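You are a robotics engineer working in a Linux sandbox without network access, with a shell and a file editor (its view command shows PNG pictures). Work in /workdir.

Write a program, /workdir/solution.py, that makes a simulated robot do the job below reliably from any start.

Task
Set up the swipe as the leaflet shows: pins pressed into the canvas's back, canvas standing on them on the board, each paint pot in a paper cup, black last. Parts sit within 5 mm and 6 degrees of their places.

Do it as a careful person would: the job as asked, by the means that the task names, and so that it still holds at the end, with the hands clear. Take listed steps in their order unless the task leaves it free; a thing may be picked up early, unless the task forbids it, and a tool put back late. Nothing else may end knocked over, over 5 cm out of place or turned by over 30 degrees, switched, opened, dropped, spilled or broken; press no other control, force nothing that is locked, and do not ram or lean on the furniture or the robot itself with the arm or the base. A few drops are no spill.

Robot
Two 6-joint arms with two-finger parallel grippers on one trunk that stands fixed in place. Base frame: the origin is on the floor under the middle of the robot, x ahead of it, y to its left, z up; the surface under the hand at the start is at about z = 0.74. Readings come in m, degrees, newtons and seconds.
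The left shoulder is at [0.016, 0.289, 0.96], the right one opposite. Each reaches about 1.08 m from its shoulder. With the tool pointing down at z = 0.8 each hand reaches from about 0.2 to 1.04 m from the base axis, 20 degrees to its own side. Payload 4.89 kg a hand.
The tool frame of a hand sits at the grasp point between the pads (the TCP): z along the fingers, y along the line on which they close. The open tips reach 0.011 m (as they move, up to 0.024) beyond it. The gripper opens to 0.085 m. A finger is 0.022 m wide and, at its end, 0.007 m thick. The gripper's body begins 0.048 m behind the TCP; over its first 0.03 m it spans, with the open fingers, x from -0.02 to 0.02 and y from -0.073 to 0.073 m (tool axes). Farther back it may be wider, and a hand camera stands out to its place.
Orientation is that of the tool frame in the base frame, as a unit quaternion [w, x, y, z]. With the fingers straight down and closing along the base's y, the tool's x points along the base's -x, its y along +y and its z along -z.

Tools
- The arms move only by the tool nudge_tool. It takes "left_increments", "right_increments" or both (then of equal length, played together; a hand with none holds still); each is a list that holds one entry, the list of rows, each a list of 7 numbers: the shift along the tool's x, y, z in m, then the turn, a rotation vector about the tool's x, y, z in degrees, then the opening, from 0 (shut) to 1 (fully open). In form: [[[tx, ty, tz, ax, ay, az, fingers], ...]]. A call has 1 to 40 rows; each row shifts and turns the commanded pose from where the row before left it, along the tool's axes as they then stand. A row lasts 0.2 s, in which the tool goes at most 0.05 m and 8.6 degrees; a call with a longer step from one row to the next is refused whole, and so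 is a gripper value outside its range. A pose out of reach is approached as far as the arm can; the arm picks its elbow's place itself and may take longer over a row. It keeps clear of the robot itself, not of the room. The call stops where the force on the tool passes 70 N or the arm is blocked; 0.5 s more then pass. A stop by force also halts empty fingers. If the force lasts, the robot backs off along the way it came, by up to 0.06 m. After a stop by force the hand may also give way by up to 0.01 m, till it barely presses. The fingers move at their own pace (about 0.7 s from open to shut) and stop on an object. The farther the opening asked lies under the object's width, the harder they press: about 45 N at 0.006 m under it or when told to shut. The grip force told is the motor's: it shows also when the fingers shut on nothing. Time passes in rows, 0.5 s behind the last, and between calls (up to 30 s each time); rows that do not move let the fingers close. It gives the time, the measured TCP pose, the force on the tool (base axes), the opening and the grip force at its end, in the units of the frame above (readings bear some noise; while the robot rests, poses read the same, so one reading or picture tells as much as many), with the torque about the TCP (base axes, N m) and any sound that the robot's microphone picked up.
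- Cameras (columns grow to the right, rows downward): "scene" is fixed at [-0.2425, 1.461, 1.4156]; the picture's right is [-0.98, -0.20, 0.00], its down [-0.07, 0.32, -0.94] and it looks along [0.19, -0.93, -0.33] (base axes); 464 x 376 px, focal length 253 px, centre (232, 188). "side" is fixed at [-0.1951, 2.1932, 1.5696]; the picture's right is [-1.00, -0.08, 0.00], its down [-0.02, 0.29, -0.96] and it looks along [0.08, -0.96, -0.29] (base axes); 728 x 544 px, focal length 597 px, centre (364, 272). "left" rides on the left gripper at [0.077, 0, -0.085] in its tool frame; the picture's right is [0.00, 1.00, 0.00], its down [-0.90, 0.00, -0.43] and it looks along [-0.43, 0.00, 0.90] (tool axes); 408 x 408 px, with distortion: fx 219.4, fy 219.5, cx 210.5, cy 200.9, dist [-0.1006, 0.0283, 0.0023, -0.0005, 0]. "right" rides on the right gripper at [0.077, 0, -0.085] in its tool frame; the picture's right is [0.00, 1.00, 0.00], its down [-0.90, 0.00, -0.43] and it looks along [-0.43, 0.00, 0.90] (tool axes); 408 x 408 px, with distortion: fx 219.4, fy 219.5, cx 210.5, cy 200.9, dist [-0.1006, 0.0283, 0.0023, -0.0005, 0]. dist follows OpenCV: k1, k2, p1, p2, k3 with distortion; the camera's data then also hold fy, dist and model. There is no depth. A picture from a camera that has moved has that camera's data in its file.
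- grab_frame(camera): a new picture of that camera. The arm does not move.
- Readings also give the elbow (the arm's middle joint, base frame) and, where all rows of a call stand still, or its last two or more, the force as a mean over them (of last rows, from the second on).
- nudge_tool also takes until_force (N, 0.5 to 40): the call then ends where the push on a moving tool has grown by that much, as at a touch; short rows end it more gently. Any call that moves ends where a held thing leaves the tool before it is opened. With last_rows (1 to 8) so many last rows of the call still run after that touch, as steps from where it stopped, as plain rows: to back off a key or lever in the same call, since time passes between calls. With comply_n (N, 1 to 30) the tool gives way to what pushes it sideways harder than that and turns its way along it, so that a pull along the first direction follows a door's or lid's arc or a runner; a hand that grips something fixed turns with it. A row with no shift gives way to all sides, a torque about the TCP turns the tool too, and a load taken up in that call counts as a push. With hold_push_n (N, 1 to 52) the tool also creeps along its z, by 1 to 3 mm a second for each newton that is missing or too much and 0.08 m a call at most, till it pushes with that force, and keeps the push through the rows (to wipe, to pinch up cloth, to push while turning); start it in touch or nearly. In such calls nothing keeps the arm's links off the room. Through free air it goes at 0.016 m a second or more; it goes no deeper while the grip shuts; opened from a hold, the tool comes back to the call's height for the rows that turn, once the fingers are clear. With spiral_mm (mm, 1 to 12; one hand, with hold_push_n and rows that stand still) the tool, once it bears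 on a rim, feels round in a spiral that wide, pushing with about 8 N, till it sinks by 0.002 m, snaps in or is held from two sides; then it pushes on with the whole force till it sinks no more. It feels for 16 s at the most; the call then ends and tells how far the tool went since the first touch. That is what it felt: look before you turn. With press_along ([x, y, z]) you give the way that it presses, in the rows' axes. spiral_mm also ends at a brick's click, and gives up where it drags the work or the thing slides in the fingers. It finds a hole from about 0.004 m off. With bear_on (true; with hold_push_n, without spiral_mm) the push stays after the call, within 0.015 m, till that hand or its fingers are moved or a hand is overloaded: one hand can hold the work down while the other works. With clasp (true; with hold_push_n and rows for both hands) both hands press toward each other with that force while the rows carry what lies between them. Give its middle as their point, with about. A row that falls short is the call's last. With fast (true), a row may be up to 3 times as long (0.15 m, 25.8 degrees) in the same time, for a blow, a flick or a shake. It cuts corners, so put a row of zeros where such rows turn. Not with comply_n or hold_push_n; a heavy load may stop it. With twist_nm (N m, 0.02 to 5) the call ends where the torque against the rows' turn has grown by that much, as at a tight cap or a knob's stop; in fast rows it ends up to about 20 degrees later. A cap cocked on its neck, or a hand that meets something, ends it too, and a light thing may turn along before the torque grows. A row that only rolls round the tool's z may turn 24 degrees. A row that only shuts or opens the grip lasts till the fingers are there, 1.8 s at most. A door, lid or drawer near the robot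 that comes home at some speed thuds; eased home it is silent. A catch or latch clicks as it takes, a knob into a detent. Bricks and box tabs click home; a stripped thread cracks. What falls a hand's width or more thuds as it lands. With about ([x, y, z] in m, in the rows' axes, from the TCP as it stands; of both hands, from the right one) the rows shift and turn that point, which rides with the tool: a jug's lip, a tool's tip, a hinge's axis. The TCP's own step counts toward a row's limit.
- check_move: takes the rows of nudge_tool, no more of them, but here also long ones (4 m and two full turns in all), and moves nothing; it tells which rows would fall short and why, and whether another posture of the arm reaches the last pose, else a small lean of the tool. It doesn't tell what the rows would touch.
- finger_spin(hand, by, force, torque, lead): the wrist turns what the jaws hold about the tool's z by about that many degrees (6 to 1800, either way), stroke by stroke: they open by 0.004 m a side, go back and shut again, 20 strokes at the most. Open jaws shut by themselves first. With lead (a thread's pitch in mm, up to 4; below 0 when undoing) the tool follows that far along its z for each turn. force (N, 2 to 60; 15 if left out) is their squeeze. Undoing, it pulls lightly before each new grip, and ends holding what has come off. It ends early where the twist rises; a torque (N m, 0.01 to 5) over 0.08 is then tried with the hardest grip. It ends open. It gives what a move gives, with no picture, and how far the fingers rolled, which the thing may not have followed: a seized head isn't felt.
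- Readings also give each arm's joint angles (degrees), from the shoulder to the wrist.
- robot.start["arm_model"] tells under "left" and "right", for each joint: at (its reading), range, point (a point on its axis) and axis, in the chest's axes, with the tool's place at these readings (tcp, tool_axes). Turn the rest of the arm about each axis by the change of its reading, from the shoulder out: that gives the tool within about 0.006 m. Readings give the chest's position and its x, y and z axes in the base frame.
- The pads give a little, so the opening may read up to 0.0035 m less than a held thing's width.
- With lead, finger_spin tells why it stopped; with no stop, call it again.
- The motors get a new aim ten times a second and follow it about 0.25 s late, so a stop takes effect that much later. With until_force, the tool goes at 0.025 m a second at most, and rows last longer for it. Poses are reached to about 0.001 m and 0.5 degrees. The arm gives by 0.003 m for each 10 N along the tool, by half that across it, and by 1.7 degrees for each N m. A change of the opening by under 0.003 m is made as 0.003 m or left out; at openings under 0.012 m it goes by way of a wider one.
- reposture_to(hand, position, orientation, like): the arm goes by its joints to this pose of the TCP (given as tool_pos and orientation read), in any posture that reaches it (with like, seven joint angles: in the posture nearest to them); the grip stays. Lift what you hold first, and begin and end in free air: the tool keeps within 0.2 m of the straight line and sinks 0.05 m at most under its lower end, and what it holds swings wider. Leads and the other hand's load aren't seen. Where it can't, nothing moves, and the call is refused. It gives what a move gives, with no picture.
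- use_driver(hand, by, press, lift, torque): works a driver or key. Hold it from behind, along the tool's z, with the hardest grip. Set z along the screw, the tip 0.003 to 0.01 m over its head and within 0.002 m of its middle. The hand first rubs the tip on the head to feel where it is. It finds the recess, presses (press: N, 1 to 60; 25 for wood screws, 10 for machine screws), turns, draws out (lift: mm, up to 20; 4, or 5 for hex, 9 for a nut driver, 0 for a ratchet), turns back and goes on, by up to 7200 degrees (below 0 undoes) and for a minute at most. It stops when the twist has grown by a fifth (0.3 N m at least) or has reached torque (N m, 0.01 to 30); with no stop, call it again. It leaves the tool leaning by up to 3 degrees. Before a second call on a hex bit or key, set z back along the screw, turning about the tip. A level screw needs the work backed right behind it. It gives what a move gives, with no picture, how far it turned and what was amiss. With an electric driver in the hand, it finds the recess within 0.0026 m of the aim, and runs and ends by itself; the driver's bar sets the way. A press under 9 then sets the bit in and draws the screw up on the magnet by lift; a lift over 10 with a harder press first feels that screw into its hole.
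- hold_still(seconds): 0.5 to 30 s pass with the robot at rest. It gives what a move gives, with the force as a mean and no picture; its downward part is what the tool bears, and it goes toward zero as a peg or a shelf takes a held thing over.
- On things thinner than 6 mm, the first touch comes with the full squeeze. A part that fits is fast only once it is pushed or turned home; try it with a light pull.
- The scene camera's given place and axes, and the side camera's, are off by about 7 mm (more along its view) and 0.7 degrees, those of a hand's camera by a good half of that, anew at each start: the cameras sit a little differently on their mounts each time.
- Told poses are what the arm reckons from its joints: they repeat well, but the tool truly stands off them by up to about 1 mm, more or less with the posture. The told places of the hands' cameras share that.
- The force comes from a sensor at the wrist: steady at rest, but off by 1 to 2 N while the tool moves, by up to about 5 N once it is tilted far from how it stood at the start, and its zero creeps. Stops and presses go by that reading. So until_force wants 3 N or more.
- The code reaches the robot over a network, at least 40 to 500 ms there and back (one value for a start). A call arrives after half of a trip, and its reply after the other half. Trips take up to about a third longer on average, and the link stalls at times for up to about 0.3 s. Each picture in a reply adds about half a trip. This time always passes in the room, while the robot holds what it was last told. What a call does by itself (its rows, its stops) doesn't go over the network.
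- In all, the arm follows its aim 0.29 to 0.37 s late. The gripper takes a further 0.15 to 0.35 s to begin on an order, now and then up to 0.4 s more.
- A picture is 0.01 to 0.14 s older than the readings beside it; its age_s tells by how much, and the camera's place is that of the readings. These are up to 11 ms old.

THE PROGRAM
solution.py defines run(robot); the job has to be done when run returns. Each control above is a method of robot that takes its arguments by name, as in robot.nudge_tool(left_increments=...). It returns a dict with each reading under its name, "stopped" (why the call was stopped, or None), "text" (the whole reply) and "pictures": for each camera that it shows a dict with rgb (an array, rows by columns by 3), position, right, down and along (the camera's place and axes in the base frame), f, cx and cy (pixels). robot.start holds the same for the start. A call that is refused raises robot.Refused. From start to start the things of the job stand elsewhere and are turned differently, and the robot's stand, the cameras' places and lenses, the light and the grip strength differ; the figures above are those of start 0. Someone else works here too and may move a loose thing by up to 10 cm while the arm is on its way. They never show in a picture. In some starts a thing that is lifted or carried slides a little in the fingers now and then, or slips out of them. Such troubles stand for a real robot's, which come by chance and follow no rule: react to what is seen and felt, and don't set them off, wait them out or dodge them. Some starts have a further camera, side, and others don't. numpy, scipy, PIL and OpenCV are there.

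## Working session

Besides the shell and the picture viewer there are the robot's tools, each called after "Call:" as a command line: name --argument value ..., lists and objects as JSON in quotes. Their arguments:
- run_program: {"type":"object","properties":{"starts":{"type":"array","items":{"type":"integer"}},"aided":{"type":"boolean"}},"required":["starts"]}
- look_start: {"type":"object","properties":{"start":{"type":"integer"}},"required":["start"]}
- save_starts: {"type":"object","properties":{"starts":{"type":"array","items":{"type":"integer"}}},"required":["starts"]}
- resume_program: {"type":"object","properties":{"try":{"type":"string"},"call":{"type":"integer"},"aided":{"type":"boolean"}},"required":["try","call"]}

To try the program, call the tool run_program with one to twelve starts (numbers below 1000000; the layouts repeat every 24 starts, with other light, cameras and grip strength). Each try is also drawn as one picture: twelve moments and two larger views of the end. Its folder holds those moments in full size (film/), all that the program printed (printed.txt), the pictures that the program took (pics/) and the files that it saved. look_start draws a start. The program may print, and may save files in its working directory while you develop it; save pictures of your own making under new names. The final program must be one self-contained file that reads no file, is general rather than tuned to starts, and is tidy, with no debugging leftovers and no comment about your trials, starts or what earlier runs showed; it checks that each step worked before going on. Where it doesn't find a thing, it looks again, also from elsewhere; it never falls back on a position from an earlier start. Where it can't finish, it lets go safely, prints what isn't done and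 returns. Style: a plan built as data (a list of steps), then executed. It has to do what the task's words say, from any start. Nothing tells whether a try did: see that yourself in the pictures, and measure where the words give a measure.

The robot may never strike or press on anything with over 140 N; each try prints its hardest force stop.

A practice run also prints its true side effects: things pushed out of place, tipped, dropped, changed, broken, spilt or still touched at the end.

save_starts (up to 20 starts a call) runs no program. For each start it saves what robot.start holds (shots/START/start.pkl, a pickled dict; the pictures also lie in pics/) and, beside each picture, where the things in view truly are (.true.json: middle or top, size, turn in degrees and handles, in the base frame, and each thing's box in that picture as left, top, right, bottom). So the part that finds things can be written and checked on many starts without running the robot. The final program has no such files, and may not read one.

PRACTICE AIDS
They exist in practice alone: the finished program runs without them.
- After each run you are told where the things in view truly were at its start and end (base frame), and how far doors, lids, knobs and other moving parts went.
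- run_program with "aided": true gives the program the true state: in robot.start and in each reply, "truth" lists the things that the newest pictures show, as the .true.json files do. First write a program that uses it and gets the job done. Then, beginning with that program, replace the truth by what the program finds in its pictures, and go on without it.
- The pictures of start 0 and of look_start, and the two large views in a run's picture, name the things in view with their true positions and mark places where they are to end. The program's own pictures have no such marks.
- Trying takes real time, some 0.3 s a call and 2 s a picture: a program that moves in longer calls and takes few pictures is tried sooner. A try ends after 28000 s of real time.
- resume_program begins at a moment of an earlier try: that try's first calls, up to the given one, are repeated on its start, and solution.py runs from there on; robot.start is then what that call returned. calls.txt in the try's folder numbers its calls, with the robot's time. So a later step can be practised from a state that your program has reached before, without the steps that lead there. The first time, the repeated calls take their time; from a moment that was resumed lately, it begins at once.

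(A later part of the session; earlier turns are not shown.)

```bash
cd /workdir && cat src/c_vision.py
```

```text
# ---------------------------------------------------------------- pictures

class View:
    """A hand camera's picture, placed by the tool's pose and the present estimate of the mount's error."""

    def __init__(self, picture, mount, gap, tool_at, tool_axes):
        self.mount, self.gap, self.tool_at, self.tool_axes = mount, gap, tool_at, tool_axes
        self.told_axes = Rotation.from_matrix(np.array([picture[k] for k in ("right", "down", "along")]).T).as_matrix()
        self.focal = np.array([picture["f"], picture.get("fy", picture["f"])], float)
        self.centre = np.array([picture["cx"], picture["cy"]], float) - 0.5
        self.lens = np.asarray(picture.get("dist", np.zeros(5)), float)
        self.rgb = np.asarray(picture["rgb"], np.float32)
        self.tone = np.log(self.rgb + 8)
        self.light = np.log(self.rgb.mean(2) + 8)
        self.pale = self.tone.min(2)
        self.warm = self.tone[..., 0] - self.tone[..., 2]
        self.red = np.ascontiguousarray(self.rgb[..., 0]) / 100

    def pose(self, mount=None):
        mount = self.mount if mount is None else mount
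        return self.tool_at + self.tool_axes @ CAMERA_AT + self.told_axes @ mount[:3], self.told_axes @ turn_by(mount[3:])

    @property
    def eye(self):
        return self.pose()[0]

    def pixels(self, points, mount=None):
        origin, axes = self.pose(mount)
        local = (np.asarray(points, float) - origin) @ axes
        depth = np.maximum(local[..., 2], 1e-4)
        x, y = np.clip(local[..., 0] / depth, -3, 3), np.clip(local[..., 1] / depth, -3, 3)
        k1, k2, p1, p2, k3 = self.lens
        r2 = x * x + y * y
        gain = 1 + r2 * (k1 + r2 * (k2 + r2 * k3))
        bent = np.stack([x * gain + 2 * p1 * x * y + p2 * (r2 + 2 * x * x),
                         y * gain + 2 * p2 * x * y + p1 * (r2 + 2 * y * y)], -1)
        return bent * self.focal + self.centre

    def on_plane(self, pixel, z):
        bent = (np.asarray(pixel, float).reshape(1, 1, 2) - self.centre) / self.focal
        flat = cv2.undistortPointsIter(bent, np.eye(3), self.lens, None, None, (3, 30, 1e-8)).ravel()
        origin, axes = self.pose()
        ray = axes @ at_height(flat, 1.0)
        return origin + ray * (z - origin[2]) / min(ray[2], -1e-3)

    def shows(self, points):
        """Whether points lie in the picture and clear of the hand's own fingers."""
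        pixels = self.pixels(points)
        x, y = np.moveaxis((pixels - self.centre) / self.focal, -1, 0)
        inside = ((pixels > 1) & (pixels < np.array(self.light.shape[::-1]) - 2)).all(-1)
        tips = self.tool_at + np.array([[0.011, -self.gap / 2, tip_reach(self.gap)],
                                        [0.011, self.gap / 2, tip_reach(self.gap)]]) @ self.tool_axes.T
        (left, top), (right, _) = (self.pixels(tips) - self.centre) / self.focal
        between = (x > left + 0.07 * (right - left) + 0.02) & (x < right - 0.07 * (right - left) - 0.02) & (y < 0.65)
        beside = np.maximum(np.maximum(left - x, x - right) - 0.12, 0)
        return inside & ((y < top - 0.025 + np.minimum(0.5 * beside, 0.15)) | between)

    def sample(self, image, points):
        pixels = self.pixels(points).astype(np.float32)
        grid = pixels.reshape(-1, pixels.shape[-2], 2)
        values = cv2.remap(getattr(self, image), grid[..., 0], grid[..., 1], cv2.INTER_LINEAR, borderMode=cv2.BORDER_REPLICATE)
        return values.reshape(pixels.shape[:-1] + getattr(self, image).shape[2:])

    @cached_property
    def runs(self):
        """The direction of the edge at each pixel, as a complex number of twice its angle; near zero where there is only grain."""
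        tone = cv2.GaussianBlur(self.tone, (0, 0), 1.0)
        slope = np.gradient(tone, axis=1) + 1j * np.gradient(tone, axis=0)
        return gaussian_filter((slope ** 2).sum(-1) / ((np.abs(slope) ** 2).sum(-1) + 0.02 ** 2), 1.0)

    def read(self, layer, points, shifts=np.zeros((1, 2))):
        """A layer's values at some points: a row for each shift in pixels."""
        columns, rows = np.moveaxis(np.round(self.pixels(points).reshape(-1, 2) + shifts[:, None]).astype(int), -1, 0)
        return layer[np.clip(rows, 0, layer.shape[0] - 1), np.clip(columns, 0, layer.shape[1] - 1)]

    def grain(self, point):
        """The size of a pixel at a point."""
        return float(np.linalg.norm(point - self.eye) / self.focal[0])


class Plane:
    """A view redrawn as a map of a level plane."""

    def __init__(self, view, image, z, around, reach, step):
        axis = np.arange(-reach, reach, step)
        self.step = step
        self.grid = at_height(np.stack(np.meshgrid(around[0] + axis, around[1] + axis, indexing="ij"), -1), z)
        self.values = cv2.GaussianBlur(view.sample(image, self.grid), (0, 0), 0.6)
        self.shown = view.shows(self.grid).astype(np.float32)

    def shifted(self, layer, offset):
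        shift = np.array([[1, 0, -offset[1] / self.step], [0, 1, -offset[0] / self.step]])
        return cv2.warpAffine(layer, shift, layer.shape[::-1])

    def match(self, probes, full, share):
        """How well each point fits a pattern of probes: an offset that is high in the image, then offsets that are lower."""
        total, squares, count = np.zeros((3,) + self.values.shape, np.float32)
        for high, *lower in probes:
            seen = self.shifted(self.shown, high) * self.shifted(self.shown, lower[-1]) > 0.99
            contrast = self.shifted(self.values, high) - sum(self.shifted(self.values, low) for low in lower) / len(lower)
            vote = seen * np.tanh(contrast / full)
            total += vote
            squares += vote * vote
            count += seen
        mean = total / np.maximum(count, 1)
        spread = np.sqrt(np.maximum(squares / np.maximum(count, 1) - mean * mean, 0))
        return (mean - 0.5 * spread) * (count >= share * len(probes)) * (0.7 + 0.3 * count / len(probes))


# Round features: the image they show in, a radius that is light, radii that are darker, the contrast that counts fully.
MARKS = {
    "hole": ("light", (0.0085, 0.0), 0.25),
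    "spot": ("light", (0.008, 0.018), 0.4),
    "well": ("light", (0.028, 0.018), 0.3),
    "rim": ("light", (0.0255, 0.021, 0.03), 0.08),
    "lid": ("pale", (0.025, 0.015), 0.4),
}


def find_marks(view, kind, z, around, reach, least, most=12):
    """Round features of a kind in the plane z, as rows of x, y, z and score, the best first."""
    image, radii, full = MARKS[kind]
    plane = Plane(view, image, z, around, reach + 0.035, 0.001 if reach < 0.15 else 0.0015)
    score = cv2.GaussianBlur(plane.match(spokes(20)[:, None] * np.array(radii)[:, None], full, 0.7), (0, 0), 1.0)
    window = np.ones((2 * int(min(radii[0], 0.02) / plane.step) + 1,) * 2, np.uint8)
    peaks = (score >= cv2.dilate(score, window)) & (score > least) & (apart(plane.grid, around) < reach)
    found = np.column_stack([plane.grid[peaks], score[peaks]])
    return found[np.argsort(-found[:, 3])][:most]


def find_slab(view, image, half, z, around, reach, taken):
    """The level rectangle that stands out best in an image, outside the prisms that are taken, as its frame and its score."""
    plane = Plane(view, image, z, around, reach + half[0], 0.003)
    sides = np.vstack([lattice(np.linspace(-0.85, 0.85, 6), [-1, 1]), lattice([-1, 1], [-0.5, 0, 0.5])])
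    outward = np.trunc(sides)
    probes = np.stack([sides * half - 0.007 * outward, sides * half + 0.018 * outward], 1)
    yaws = np.arange(-90.0, 90, 5)
    scores = np.array([cv2.GaussianBlur(plane.match(placed([0, 0, yaw], probes), 0.25, 0.75), (0, 0), 2) for yaw in yaws])
    scores[:, (apart(plane.grid, around) > reach) | (clearance(at_height(plane.grid, TABLE), taken) < 0.01)] = -1
    turn, row, column = np.unravel_index(scores.argmax(), scores.shape)
    return np.array([*plane.grid[row, column, :2], yaws[turn]]), float(scores.max())


def fit_ring(view, image, centre, radius, shape, slack=0.004):
    """Fits a level circle to an edge (shape +1: lighter outside, -1: darker outside) or a light ridge (shape 0).

    Gives its centre, its radius and the share of it that was seen, or None."""
    centre, ways = np.array(centre[:3], float), spokes(48)
    step, blur = 0.0002, max(0.0005, 0.6 * view.grain(centre))
    for span in (slack, max(0.002, 2 * blur)):
        radii = radius + np.arange(-span - 3 * blur, span + 3 * blur, step)
        points = centre + ways[:, None] * radii[:, None]
        profile = gaussian_filter1d(view.sample(image, points).astype(float), blur / step, axis=1, mode="nearest")
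        slope = np.gradient(profile, axis=1)
        strength = shape * slope if shape else -np.gradient(slope, axis=1)
        strength[:, np.abs(radii - radius) > span] = -1
        best, top = radii[strength.argmax(1)], strength.max(1)
        usable = view.shows(centre + ways * radius) & (top > 0.15 * np.percentile(top, 75))
        if usable.sum() < 20:
            return None
        design, found = at_height(ways, 1.0)[usable], best[usable]
        triples = np.random.default_rng(0).integers(0, len(found), (60, 3))
        guesses = np.einsum("nij,nj->ni", np.linalg.pinv(design[triples]), found[triples])
        tolerance = max(0.0005, 0.6 * blur)
        errors = np.minimum(np.abs(guesses @ design.T - found), 1.5 * tolerance)
        fit = guesses[(errors ** 2).sum(1).argmin()]
        for _ in range(3):
            good = np.abs(design @ fit - found) < 1.5 * tolerance
            if good.sum() < 16:
                return None
            fit = np.linalg.lstsq(design[good], found[good], rcond=None)[0]
        centre[:2] += fit[:2]
        radius = fit[2]
    return centre, radius, good.sum() / len(ways)


def fit_hole(view, centre):
    """The middle of one of the canvas's holes near a point, or None."""
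    centre = np.array(centre[:3], float)
    axis = np.arange(-0.0105, 0.0106, 0.0003)
    offsets = at_height(np.stack(np.meshgrid(axis, axis), -1), 0.0)
    radius = np.linalg.norm(offsets, axis=-1)
    border, design = (radius > 0.0075) & (radius < 0.0105), at_height(offsets, 1.0)
    for _ in range(5):
        patch = view.sample("light", centre + offsets)
        dark = design @ np.linalg.lstsq(design[border], patch[border], rcond=None)[0] - patch
        depth = dark[radius < 0.005].max()
        weight = np.maximum(dark - 0.3 * depth, 0) * (radius < 0.0065)
        if depth < 0.12:
            return None
        centre += np.tensordot(weight, offsets, 2) / weight.sum()
    return centre if view.shows(centre + 0.007 * spokes(8)).all() and dark[border].std() < 0.25 * depth else None


def fit_spot(view, centre):
    ring = fit_ring(view, "light", centre, SPOT_RADIUS, -1)
    return ring[0] if ring and ring[2] > 0.6 and abs(ring[1] - SPOT_RADIUS) < 0.002 else None


def fit_well(view, centre):
    ring = fit_ring(view, "light", centre, WELL_RADIUS, 1, 0.005)
    return ring[0] if ring and ring[2] > 0.5 and abs(ring[1] - WELL_RADIUS) < 0.003 else None


def match_frames(local, candidates, tolerance):
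    """Frames that lay a pattern on found points (a list of them for each of its points), as (matches, frame), best first."""
    results = []
    for i, j in itertools.combinations(range(len(local)), 2):
        length = apart(local[i], local[j])
        for a, b in itertools.product(candidates[i], candidates[j]):
            if abs(apart(a, b) - length) < tolerance + 0.02 * length:
                pairs = {}
                for k, (point, found) in enumerate(zip(placed(fit_frame(local[[i, j]], [a, b]), local), candidates)):
                    if len(found) and apart(found, point).min() < 2 * tolerance + 0.01 * length:
                        pairs[k] = found[apart(found, point).argmin()]
                if len(pairs) > 1:
                    frame = fit_frame(local[list(pairs)], list(pairs.values()))
                    error = apart(placed(frame, local[list(pairs)]), list(pairs.values())).sum()
                    results.append((len(pairs) - error / (4 * tolerance), pairs, frame))
    return [(pairs, frame) for _, pairs, frame in sorted(results, key=lambda result: -result[0])]


def round_edges(outline, at, axes, eye):
    """Points and outward normals on the silhouette of a turned body, whose outline runs from at along its z; axes may squash it."""
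    eye = np.linalg.solve(axes, eye - at)
    s, r = outline.T
    ring, ways = spokes(24), np.diff(outline, axis=0, prepend=[[s[0], 0]], append=[[s[-1], 0]])
    axial, radial = unit(ways[:, ::-1] * [-1, 1]).T
    points, tangents = [], []
    for k in range(len(outline)):
        rim = ring * r[k] + UP * s[k]
        before, after = (np.sum((ring * radial[i] + UP * axial[i]) * (eye - rim), 1) for i in (k, k + 1))
        points += list(rim[before * after < 0])
        tangents += list(np.cross(UP, ring)[before * after < 0])
        cosine = (r[k] + axial[k + 1] / max(radial[k + 1], 1e-6) * (s[k] - eye[2])) / np.hypot(*eye[:2])
        if k + 1 < len(outline) and abs(cosine) < 1:
            count = int(np.linalg.norm(ways[k + 1]) / (0.25 * r[k]))
            for way in heading(bearing(eye) + np.degrees(np.arccos(cosine)) * np.array([-1, 1])):
                run = way * ways[k + 1, 1] + UP * ways[k + 1, 0]
                points += [way * r[k] + UP * s[k] + run * (i + 0.5) / count for i in range(count)]
                tangents += [run] * count
    points = np.array(points)
    normals = unit(np.cross(tangents, points - eye))
    normals *= np.sign(np.sum(normals * (points - UP * np.clip(points[:, 2:], s[0] + 0.002, s[-1] - 0.002)), 1))[:, None]
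    rays = points[:, None] + unit(points - eye)[:, None] * np.linspace(-s[-1], s[-1], 61)[:, None]
    hidden = np.hypot(rays[..., 0], rays[..., 1]) < np.interp(rays[..., 2], s, r, left=0, right=0) - 0.0008
    free = ~(hidden & (rays[..., 2] > s[0] + 0.0005) & (rays[..., 2] < s[-1] - 0.0005)).any(1)
    return points[free] @ axes.T + at, unit(normals[free] @ np.linalg.inv(axes))


def box_edges(half, at, axes, eye):
    """Points and outward normals on the silhouette of a box."""
    eye = (eye - at) @ axes
    points, normals = [], []
    for along, signs in itertools.product(range(3), CORNERS):
        across = [(along + 1) % 3, (along + 2) % 3]
        if np.prod(eye[across] * signs - half[across]) < 0:
            edge = np.zeros((int(half[along] / 0.006) + 1, 3))
            edge[:, across], edge[:, along] = half[across] * signs, np.linspace(-1, 1, len(edge)) * (half[along] - 0.007)
            normal = unit(np.cross(np.eye(3)[along], edge[0] - eye))
            points += list(edge)
            normals += [normal * np.sign(normal @ edge[0])] * len(edge)
    return np.array(points) @ axes.T + at, np.array(normals) @ axes.T


def fit_outline(view, edges, at, axes, spread, slack, image="tone", shape=0):
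    """Moves a body till its edges lie on edges of the picture (shape +1: higher outside, -1: lower outside, 0: any).

    The columns of spread are the likely errors of the given pose, as shifts and turns in radians.
    Gives the pose and the share of the edges in view that were found."""
    state, start, grain = np.zeros(spread.shape[1]), (at, axes), view.grain(at)
    share = 0.0
    for span in np.maximum(slack * np.array([1, 1, 0.6, 0.35, 0.2, 0.1, 0]), 1.8 * grain):
        points, normals = edges(at, axes, view.eye)
        shown = view.shows(points)
        if shown.sum() < 12:
            return at, axes, 0.0
        points, normals = points[shown], normals[shown]
        offsets = np.arange(-int(4 * span / grain) - 6, int(4 * span / grain) + 7) * grain / 4
        profile = view.sample(image, points[:, None] + normals[:, None] * offsets[:, None]).astype(float)
        slope = 4 * gaussian_filter1d(profile, 2.0, axis=1, order=1, mode="nearest")
        strength = np.maximum(shape * slope, 0) if shape else np.linalg.norm(slope, axis=-1)
        peaks = (strength >= np.roll(strength, 1, 1)) & (strength > np.roll(strength, -1, 1)) & (np.abs(offsets) <= span)
        best = (peaks * np.minimum(strength, 0.1 + 0.3 * strength) * np.exp(-(offsets / span) ** 2)).argmax(1)
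        before, top, after = (strength[np.arange(len(best)), (best + i) % len(offsets)] for i in (-1, 0, 1))
        found = offsets[best] + grain / 8 * np.clip((after - before) / (2 * top - before - after + 1e-9), -1, 1)
        sure = peaks[np.arange(len(best)), best] * np.clip(top / 0.02 - 0.5, 0, 1)
        design = np.hstack([normals, np.cross(points - at, normals)]) @ spread / grain
        step = np.zeros_like(state)
        for scale in np.geomspace(span / grain, max(0.5, 0.15 * span / grain), 5):
            weight = sure / (1 + ((found / grain - design @ step) / scale) ** 2) ** 2
            step = np.linalg.solve(design.T * weight @ design + np.eye(len(state)), design.T * weight @ found / grain - state)
        share = float(np.mean(sure * (np.abs(found / grain - design @ step) < 0.9)))
        state += step
        motion = spread @ state
        at, axes = start[0] + motion[:3], turn_by(np.degrees(motion[3:])) @ start[1]
    return at, axes, share


def edge_votes(view, runs, points, normals, shifts=np.zeros((1, 2))):
    """How well a picture's edges run along an outline's points, from -1 to 1, and the outline's directions in the picture."""
    along = np.angle((view.pixels(points + 0.001 * np.cross(normals, unit(points - view.eye))) - view.pixels(points)) @ [1, 1j])
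    return -(view.read(runs, points, shifts) * np.exp(-2j * along)).real, along


def leeway(shifts, turns, axes=np.eye(3)):
    """Likely errors of a pose, in metres along and degrees about the given axes."""
    return np.kron(np.eye(2), axes) * np.concatenate([shifts, np.radians(turns)])
```

```bash
cd /workdir && cat src/d_things.py; cat dev.py; ls runs | tail -8; ls runs/027_start47 | head -80 | tr '\n' ' '
```

```text
# ---------------------------------------------------------------- finding things in a picture

BOARD_MARKS = np.vstack([HOLES, WELLS])
BOARD_HEIGHTS = np.array([SPOT_FLOOR] * len(HOLES) + [WELL_EDGE] * len(WELLS))


def board_points(frame):
    return np.column_stack([placed(frame, BOARD_MARKS), BOARD_HEIGHTS])


def see_board(view, around, reach, filled=()):
    """The board's frame and its spots and wells in view, by their numbers, or None; filled gives the wells that hold cups."""
    spots = find_marks(view, "spot", SPOT_FLOOR, around, reach, 0.4, 8)
    wells = find_marks(view, "well", WELL_EDGE, around, reach, 0.4, 8)
    tops = np.array([[*thing.at, 0] for thing in filled]).reshape(-1, 4)
    for pairs, _ in match_frames(BOARD_MARKS, [spots] * len(HOLES) + [np.vstack([wells, tops])] * len(WELLS), 0.004)[:4]:
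        fits = {k: (fit_spot if k < len(HOLES) else fit_well)(view, point) if point[3] else point[:3] for k, point in pairs.items()}
        fits = {k: point for k, point in fits.items() if point is not None}
        if len(fits) >= 5:
            frame = fit_frame(BOARD_MARKS[list(fits)], list(fits.values()))
            if min(fits) < len(HOLES) or abs(wrap(frame[2] + 90)) < 90:
                return frame, fits
    return None


def tune_mount(sightings, frame):
    """The camera mount's error and the board's frame that explain several sightings of the board, and what is left, in pixels."""
    seen = [(view, list(marks), view.pixels(np.array(list(marks.values())))) for view, marks in sightings]
    likely = np.array([0.005] * 3 + [0.5] * 3)

    def errors(state):
        points = board_points(state[6:])
        misses = [(view.pixels(points[numbers], state[:6]) - pixels).ravel() for view, numbers, pixels in seen]
        return np.concatenate([*misses, 0.2 * state[:6] / likely])

    fit = least_squares(errors, np.concatenate([np.zeros(6), frame]), x_scale=[*likely, 0.005, 0.005, 0.5], loss="soft_l1", f_scale=0.3)
    return fit.x[:6], fit.x[6:], float(np.percentile(np.abs(fit.fun), 85))


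HUES = {"green": 170, "teal": 191, "violet": 245, "magenta": 307}
FALLEN_SCORE = {"cup": 0.58, "pot": 0.45}
# How a held thing may have moved: its likely turns about the tool's axes, and a cup's or pot's slides along them.
SWAYS = {"pin": (1, 5, 1), "cup": (0.3, 0.3, 0.3), "pot": (1, 1, 1)}
SLIDES = np.array([[0, 0, 0], [0, 0, 4], [0, 0, 8], [3, 0, 3], [-3, 0, 3]]) / 1000


@dataclass(eq=False)
class Thing:
    """A pin, cup or pot: the middle of its top, and its axis from there to its needle or foot."""
    kind: str
    at: np.ndarray
    axis: np.ndarray
    colour: str = ""
    score: float = 1.0
    evidence: float = 1.0

    @property
    def upright(self):
        return self.axis[2] < -0.9

    @property
    def lying(self):
        return abs(self.axis[2]) <= 0.9

    @property
    def middle(self):
        return self.at + self.axis * OUTLINES[self.kind][-1, 0] / 2

    def rings(self):
        s, r = OUTLINES[self.kind].T[..., None, None]
        return self.at + (spokes(16) * r + UP * s) @ turn_onto(UP, self.axis).T

    def refit(self, view, spread, slack, squash=np.eye(3)):
        """This thing moved onto a picture's edges; its score is the share of its outline with an edge, its evidence how well they run along it."""
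        image, shape = ("red", 1) if self.kind == "pin" else ("tone", 0)
        edges = partial(round_edges, OUTLINES[self.kind])
        at, axes, share = fit_outline(view, edges, self.at, squash @ turn_onto(UP, self.axis), spread, slack, image, shape)
        points, normals = edges(at, axes, view.eye)
        shown = view.shows(points)
        evidence = edge_votes(view, view.runs, points, normals)[0][0] @ shown / max(shown.sum(), 8)
        return Thing(self.kind, at, unit(axes[:, 2]), self.colour, share, float(evidence))


def centred(kind, middle, axis, colour=""):
    return Thing(kind, middle - axis * OUTLINES[kind][-1, 0] / 2, axis, colour)


def stances(kind):
    """How a thing can rest on a level top: the height of its middle and its axis."""
    (height, slope), length = LYING[kind], OUTLINES[kind][-1, 0]
    return [(length / 2, UP), (length / 2, -UP)] + [(height, axis) for axis in heading(np.arange(0, 360, 15), slope)]


def see_held(view, thing):
    """A thing as the camera of the hand that holds it shows it; it may have slid in the fingers."""
    axes, soft = view.tool_axes, thing.kind == "cup"
    squash = np.eye(3) - 0.04 * soft * np.outer(axes[:, 1], axes[:, 1]) + 0.02 * soft * np.outer(axes[:, 0], axes[:, 0])
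    spread = leeway([0.0007, 0.0005, 0.001], SWAYS[thing.kind], axes)
    fits = [replace(thing, at=thing.at + axes @ slide).refit(view, spread, 0.004, squash) for slide in (SLIDES[:1] if thing.kind == "pin" else SLIDES)]
    return max(fits, key=lambda fit: fit.score + fit.evidence - 40 * np.linalg.norm(fit.at - thing.at))


def pin_blue(view):
    red, green, blue = np.moveaxis(view.tone, -1, 0)
    return ((blue - red > 0.65) & (blue - green > 0.35) & (green - red > 0.1)).astype(np.uint8)


def overlap(view, mask, thing):
    """How well a thing's silhouette and a mask agree around it, from 0 to 1."""
    rings = view.pixels(thing.rings())
    low, high = rings.min((0, 1)), rings.max((0, 1))
    zoom, corner = 48 / (high - low).max(), (low + high) / 2 - 0.75 * (high - low).max()
    drawn = np.zeros((72, 72), np.uint8)
    for pair in zip(rings, rings[1:]):
        hull = cv2.convexHull(np.round((np.vstack(pair) - corner) * zoom * 16).astype(np.int32))
        cv2.fillConvexPoly(drawn, hull, 1, shift=4)
    seen = cv2.warpAffine(mask.astype(np.float32), np.column_stack([np.eye(2), -corner]) * zoom, drawn.shape)
    return float(np.minimum(seen, drawn).sum() / np.maximum(seen, drawn).sum())


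def see_pins(view, ground):
    """Each pin in a picture, read in two ways: as a loose one and as one seated in the canvas; ground gives the height under a point."""
    count, labels, stats, centres = cv2.connectedComponentsWithStats(cv2.morphologyEx(pin_blue(view), cv2.MORPH_CLOSE, np.ones((3, 3))))
    readings = []
    for k in range(1, count):
        rough = view.on_plane(centres[k], TABLE + 0.012)
        if view.grain(rough) > 0.004 or not 2e-4 < stats[k, cv2.CC_STAT_AREA] * view.grain(rough) ** 2 < 2.5e-3:
            continue
        mask, floors = labels == k, {ground(view.on_plane(centres[k], CANVAS_BACK + 0.012) + 0.005 * way) for way in spokes(4)}
        seated = centred("pin", view.on_plane(centres[k], CANVAS_BACK + PIN_BODY / 2), -UP)
        guesses = [centred("pin", view.on_plane(centres[k], z + height), axis)
                   for z in floors | {TABLE} for height, axis in stances("pin") if axis[2] > 0 or z == BLOCK_TOP]
        propped = [centred("pin", view.on_plane(centres[k], TABLE + PROPPED[0]), axis) for axis in heading(np.arange(0, 360, 15), PROPPED[1])]
        propped = [pin for pin in propped if ground(pin.at + pin.axis * PIN_LENGTH) > TABLE == ground(pin.at)]
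        guesses, propped = (sorted(pins, key=lambda pin: -overlap(view, mask, pin)) for pins in (guesses, propped))
        opposite = next((pin for pin in guesses if pin.axis @ guesses[0].axis < -0.7), guesses[0])
        fits = [pin.refit(view, leeway([0.004, 0.004, 0], [0, 0, 15]), 0.004) for pin in (seated, *guesses[:2], opposite, *propped[:2])]
        for pin in fits:
            pin.score = (0.4 * pin.score + 0.6 * overlap(view, mask, pin)) * (view.shows(pin.rings()).mean() > 0.8)
        readings.append((max(fits[1:], key=lambda pin: pin.score), fits[0]))
    return readings


def fit_box(view, half, at, axes, spread, slack):
    return fit_outline(view, lambda *pose: box_edges(half, *pose), at, axes, spread, slack)


def fit_slab(view, half, frame, top, slack):
    """A level box's frame, moved onto the edges that a picture shows, and the share of them that was found."""
    spread = leeway([slack / 2, slack / 2, 0], [0, 0, 300 * slack])
    at, axes, share = fit_box(view, half, at_height(frame, top - half[2]), rot("z", frame[2]), spread, slack)
    return np.array([*at[:2], bearing(axes[:, 0])]), share


def see_hole(view, around, reach):
    """The middle of the canvas's hole near a point, or None."""
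    marks = find_marks(view, "hole", CANVAS_BACK, around, reach, 0.25, 1)
    return fit_hole(view, marks[0]) if len(marks) else None


def see_canvas(view, pins, around, reach):
    """The frame of the canvas that lies on its face, from its holes and the pins that may be seated in it, or None."""
    holes = [fit_hole(view, mark) for mark in find_marks(view, "hole", CANVAS_BACK, around, reach, 0.35, 30)]
    corners = np.array([hole for hole in holes if hole is not None] + [pin.at for pin in pins]).reshape(-1, 3)
    for pairs, frame in match_frames(HOLES, [corners] * len(HOLES), 0.002)[:30]:
        outlined, share = fit_slab(view, CANVAS_BOX, frame, CANVAS_BACK, 0.003)
        if apart(outlined, frame) < 0.003 and share + 0.15 * len(pairs) > 1.0:
            return frame if len(pairs) > 2 else outlined
    return None


def see_slab(view, image, half, top, around, reach, taken=np.zeros((0, 7))):
    """The frame of a level box that stands out in an image, or None."""
    frame, score = find_slab(view, image, half[:2], top, around, reach, taken)
    frame, share = fit_slab(view, half, frame, top, 0.01)
    note("   slab", image, frame, round(score, 2), round(share, 2))
    return frame if score > 0.3 and share > 0.55 else None


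def paint_colour(view, paint, white):
    """The name of the colour at some points beside those of a lid's white ring, or None if it is no paint's."""
    paint, white = view.sample("rgb", paint).reshape(-1, 3), np.median(view.sample("rgb", white), 0)
    shade = np.median(paint[np.argsort(paint.min(1))[:len(paint) // 2]], 0) / np.maximum(white, 1)
    hue, strength, value = cv2.cvtColor(shade.astype(np.float32).reshape(1, 1, 3), cv2.COLOR_RGB2HSV).ravel()
    if value < 0.3:
        return "black" if white[0] + 8 < 1.45 * (white[2] + 8) else None
    name = min(HUES, key=lambda name: abs(wrap(hue - HUES[name])))
    return name if strength > 0.45 and abs(wrap(hue - HUES[name])) < 20 else None


def see_pots(view, z, around, reach):
    """The upright pots whose lids lie in the plane z."""
    pots = []
    for mark in find_marks(view, "lid", z, around, reach, 0.6, 16):
        ring = fit_ring(view, "pale", mark, LID_DISC - 0.001, 1)
        if ring and ring[2] > 0.6 and 0.7 < ring[1] / LID_DISC < 1.08:
            disc, edge, near, far = np.median(view.sample("pale", ring[0] + spokes(24) * np.array([0.007, 0.015, 0.023, 0.0265])[:, None, None]), 1)
            colour = paint_colour(view, ring[0] + spokes(16) * np.array([0.005, 0.01, 0.015])[:, None, None], ring[0] + spokes(24) * 0.025)
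            if colour and far - disc > 0.6 * (near - disc) > 0.1 and edge - disc < 0.15 * (near - disc):
                body = Thing("pot", ring[0], -UP).refit(view, leeway([0.001, 0.001, 0], [0, 0, 0]), 0.002)
                pots.append(Thing("pot", ring[0], -UP, colour, mark[3] * ring[2] * min(0.2 + 1.2 * body.evidence, 1)))
    return [pot for pot in pots if pot.score > 0.48]


def see_cups(view, z, around, reach):
    """The upright, empty cups whose rims lie in the plane z."""
    cups = []
    for mark in find_marks(view, "rim", z, around, reach, 0.15, 20):
        ring = fit_ring(view, "light", mark, CUP_RIM, 0, 0.003)
        if ring and ring[2] > 0.6 and abs(ring[1] - CUP_RIM) < 0.0015:
            inside, rim = (np.median(view.sample("tone", ring[0] + spokes(16) * radius), 0) for radius in (0.012, ring[1]))
            body = Thing("cup", ring[0], -UP).refit(view, leeway([0.001, 0.001, 0], [0, 0, 0]), 0.002)
            if np.ptp(inside - rim) < 0.4 and np.mean(rim - inside) < 1.9:
                cups.append(Thing("cup", ring[0], -UP, score=ring[2] * body.score))
    return [cup for cup in cups if cup.score > 0.39]


def wall_points(view, thing, stations):
    """Points on the side of a thing's wall that faces the camera: a row round it for each station."""
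    front = unit(np.cross(thing.axis, np.cross(view.eye - thing.middle, thing.axis)))
    ways = heading(np.linspace(-60, 60, 7))[:, :2] @ [front, np.cross(thing.axis, front)]
    return thing.at + (thing.axis * stations[:, None])[:, None] + ways * np.interp(stations, *OUTLINES[thing.kind].T)[:, None, None]


class Cues:
    """What tells a fallen cup or pot in a picture: the run of its edges, and where it shows white or paint beside the table's colour."""

    def __init__(self, view, standing):
        tone = cv2.GaussianBlur(view.tone, (0, 0), 1.0)
        shade = np.exp(tone - np.median(tone[view.light > np.percentile(view.light, 45)], 0))
        hue, strength, value = np.moveaxis(cv2.cvtColor(shade, cv2.COLOR_RGB2HSV), -1, 0)
        white, paint = (value > 0.45) & (strength < 0.22), (value < 0.3) | (strength > 0.3) & (abs(hue - 240) < 90)
        covered = np.zeros(white.shape, np.uint8)
        for thing in standing:
            cv2.fillConvexPoly(covered, cv2.convexHull(np.round(view.pixels(thing.rings())).reshape(-1, 2).astype(np.int32)), 1)
        covered = cv2.dilate(covered, np.ones((3, 3))) > 0
        self.view, self.runs = view, np.where(covered, 0, view.runs)
        self.white, self.paint = (np.where(covered, 0.6, mask) for mask in (white, paint))

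    def match(self, thing, shifts=np.zeros((1, 2))):
        """How well a thing fits the picture, for some shifts in pixels."""
        view, length = self.view, OUTLINES[thing.kind][-1, 0]
        votes, along = edge_votes(view, self.runs, *round_edges(OUTLINES[thing.kind], thing.at, turn_onto(UP, thing.axis), view.eye), shifts)
        sides = np.round((np.degrees(along) - bearing(view.pixels(thing.middle) - view.pixels(thing.at))) / 90) % 4
        worst = np.min([votes[:, sides == side].mean(1) for side in np.unique(sides)], 0)
        edges = np.maximum(0.7 * votes.mean(1) + 0.3 * worst, 0)
        top, wall = np.split(wall_points(view, thing, np.array([0.07, 0.25, 0.45, 0.65, 0.9]) * length), [1])
        body = self.paint if thing.kind == "pot" else self.white
        return edges * view.read(body, wall, shifts).mean(1) * np.minimum(0.3 + view.read(self.white, top, shifts).mean(1), 1)

    def settle(self, guess):
        """A guess fitted to the picture and scored; a pot must show a paint, and a cup a wall that is smooth and round."""
        view, fit = self.view, guess.refit(self.view, leeway([0.003, 0.003, 0.002], [5, 5, 8]), 0.005)
        wall = wall_points(view, fit, np.linspace(0.25, 0.85, 8) * OUTLINES[fit.kind][-1, 0])
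        fit.score = (0.4 * fit.score + 0.8 * self.match(fit)[0]) * (view.shows(fit.rings()).mean() > 0.9)
        if fit.kind == "pot":
            fit.colour = paint_colour(view, wall, wall_points(view, fit, np.array([0.004]))[0])
            fit.score *= fit.colour is not None
        else:
            tones = view.sample("light", wall)
            across = np.median(tones, 0)
            rough, bow = np.median(np.abs(tones - across).mean(0)), across[2:5].mean() - across[[0, -1]].mean()
            fit.score *= np.clip(1.4 - 6 * rough, 0, 1) * np.clip(0.6 + 3 * bow, 0, 1)
        return fit


def see_fallen(cues, kind, ground, around, reach, wells):
    """The cups or pots that lie on their side, on the table or on a flat thing, and the cups that stick askew in some wells."""
    view, guesses, steps = cues.view, [], np.arange(-reach, reach + 0.01, 0.05)
    for well, way in itertools.product(wells if kind == "cup" else [], range(0, 360, 15)):
        guess = centred(kind, at_height(well, ASKEW_HEIGHT) - 0.007 * heading(way), heading(way, -45))
        guesses.append(replace(guess, score=cues.match(guess)[0]))
    for tile in at_height(lattice(steps, steps) + around[:2], TABLE + 0.025):
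        shifts = lattice(*[np.arange(-1, 1, 2 * view.grain(tile) / 0.028) * 0.028 / view.grain(tile)] * 2)
        if apart(tile, around) < reach + 0.02 and view.shows(tile) and (kind == "cup" or view.read(cues.paint, tile, shifts).mean() > 0.1):
            for z, (height, axis) in itertools.product({ground(tile + 0.025 * way) for way in spokes(4)}, stances(kind)[2:]):
                middle = at_height(tile, z + height)
                scores = cues.match(centred(kind, middle, axis), shifts)
                middle = view.on_plane(view.pixels(middle) + shifts[scores.argmax()], middle[2])
                if scores.max() > 0.15 and ground(middle) == z:
                    guesses.append(replace(centred(kind, middle, axis), score=scores.max()))
    fits, things = [], []
    for guess in sorted(guesses, key=lambda guess: -guess.score):
        if guess.score > 0.15 and len(fits) < 40 and sum(apart(guess.middle, fit.middle) < 0.025 for fit in fits) < 8:
            fits += [cues.settle(guess), cues.settle(centred(kind, guess.middle, guess.axis * [-1, -1, 1]))]
    for thing in sorted(fits, key=lambda fit: -fit.score):
        if thing.score > FALLEN_SCORE[kind] and all(apart(thing.middle, other.middle) > 0.035 for other in things):
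            things.append(thing)
    return things
import glob,json,pickle,time,os
exec(''.join(open(f).read() for f in sorted(glob.glob('/workdir/src/*.py'))))
from tools import sheet,load,pics,truth
np.set_printoptions(precision=4,suppress=True,linewidth=200)
def trace(h): pass
def rundir(run): return glob.glob(f"/workdir/runs/{run:03d}_*" if isinstance(run,int) else f"/workdir/runs/{run}")[0]
def VP(run,n,mount=None):
    f=glob.glob(f'{rundir(run)}/**/v{n:03d}.pkl',recursive=True)[0]
    d=pickle.load(open(f,'rb')); v=View(d['picture'],d['mount'] if mount is None else mount,d['gap'],d['at'],d['axes']); v.side=d['side']; v.truth=d['truth']; v.number=n; return v
def bgr(v): return np.ascontiguousarray(v.rgb[...,::-1]).astype(np.uint8)
def show(run,ns,cols=3,s=1.2,**k):
    ims=[]
    for n in ns:
        im=bgr(VP(run,n)); cv2.putText(im,f'{run}/{n}',(3,14),0,0.45,(0,0,255),1); ims.append(im)
    sheet(ims,cols=cols,s=s,**k)
def note(*a): pass
def draw(v,things,im=None,s=3,col=(0,255,0)):
    if im is None: im=cv2.resize(bgr(v),None,fx=s,fy=s,interpolation=cv2.INTER_CUBIC)
    for t in things:
        pts=round_edges(OUTLINES[t.kind],t.at,turn_onto(UP,t.axis),v.eye)[0] if isinstance(t,Thing) else np.asarray(t)
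        for p in (v.pixels(pts)+0.5)*s-0.5: cv2.circle(im,(int(round(p[0])),int(round(p[1]))),1,col,-1)
    return im
def crop(v,t,half=0.035,size=160,things=None):
    c=v.pixels(t.middle if isinstance(t,Thing) else t); r=half/v.grain(t.middle if isinstance(t,Thing) else t); z=size/2/r
    M=np.array([[z,0,size/2-z*c[0]],[0,z,size/2-z*c[1]]]); im=cv2.warpAffine(bgr(v),M,(size,size),flags=cv2.INTER_CUBIC)
    for x in (things if things is not None else [t]):
        pts=round_edges(OUTLINES[x.kind],x.at,turn_onto(UP,x.axis),v.eye)[0] if isinstance(x,Thing) else np.asarray(x).reshape(-1,3)
        for p in v.pixels(pts)@M[:,:2].T+M[:,2]: cv2.circle(im,(int(round(p[0])),int(round(p[1]))),1,(0,0,255),-1)
    return im
def VS(n,side):
    st=pickle.load(open(f'/workdir/shots/{n}/start.pkl','rb')); w,x,y,z=st[side+'_orientation']
    return View(st['pictures'][side],np.zeros(6),0.085,np.array(st[side+'_tool_pos']),Rotation.from_quat([x,y,z,w]).as_matrix())
026_start44
026_start46
026_start47
027_start3
027_start39
027_start43
027_start46
027_start47
calls.txt film film.png log.txt pics printed.txt s000.pkl s011.pkl s020.pkl s048.pkl s070.pkl s080.pkl s090.pkl s119.pkl s146.pkl s154.pkl s172.pkl s216.pkl s222.pkl s224.pkl s226.pkl s228.pkl s230.pkl s232.pkl s234.pkl solution.py v001.pkl v002.pkl v003.pkl v004.pkl v005.pkl v006.pkl v007.pkl v008.pkl v009.pkl v010.pkl v011.pkl v012.pkl v013.pkl v014.pkl v015.pkl v016.pkl v017.pkl v018.pkl v019.pkl v020.pkl v021.pkl v022.pkl v023.pkl v024.pkl v025.pkl v026.pkl v027.pkl v028.pkl v029.pkl v030.pkl v031.pkl v032.pkl v033.pkl v034.pkl v035.pkl v036.pkl v037.pkl v038.pkl v039.pkl v040.pkl v041.pkl v042.pkl v043.pkl v044.pkl v045.pkl v046.pkl v047.pkl v048.pkl v049.pkl v050.pkl v051.pkl v052.pkl v053.pkl v054.pkl 
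```

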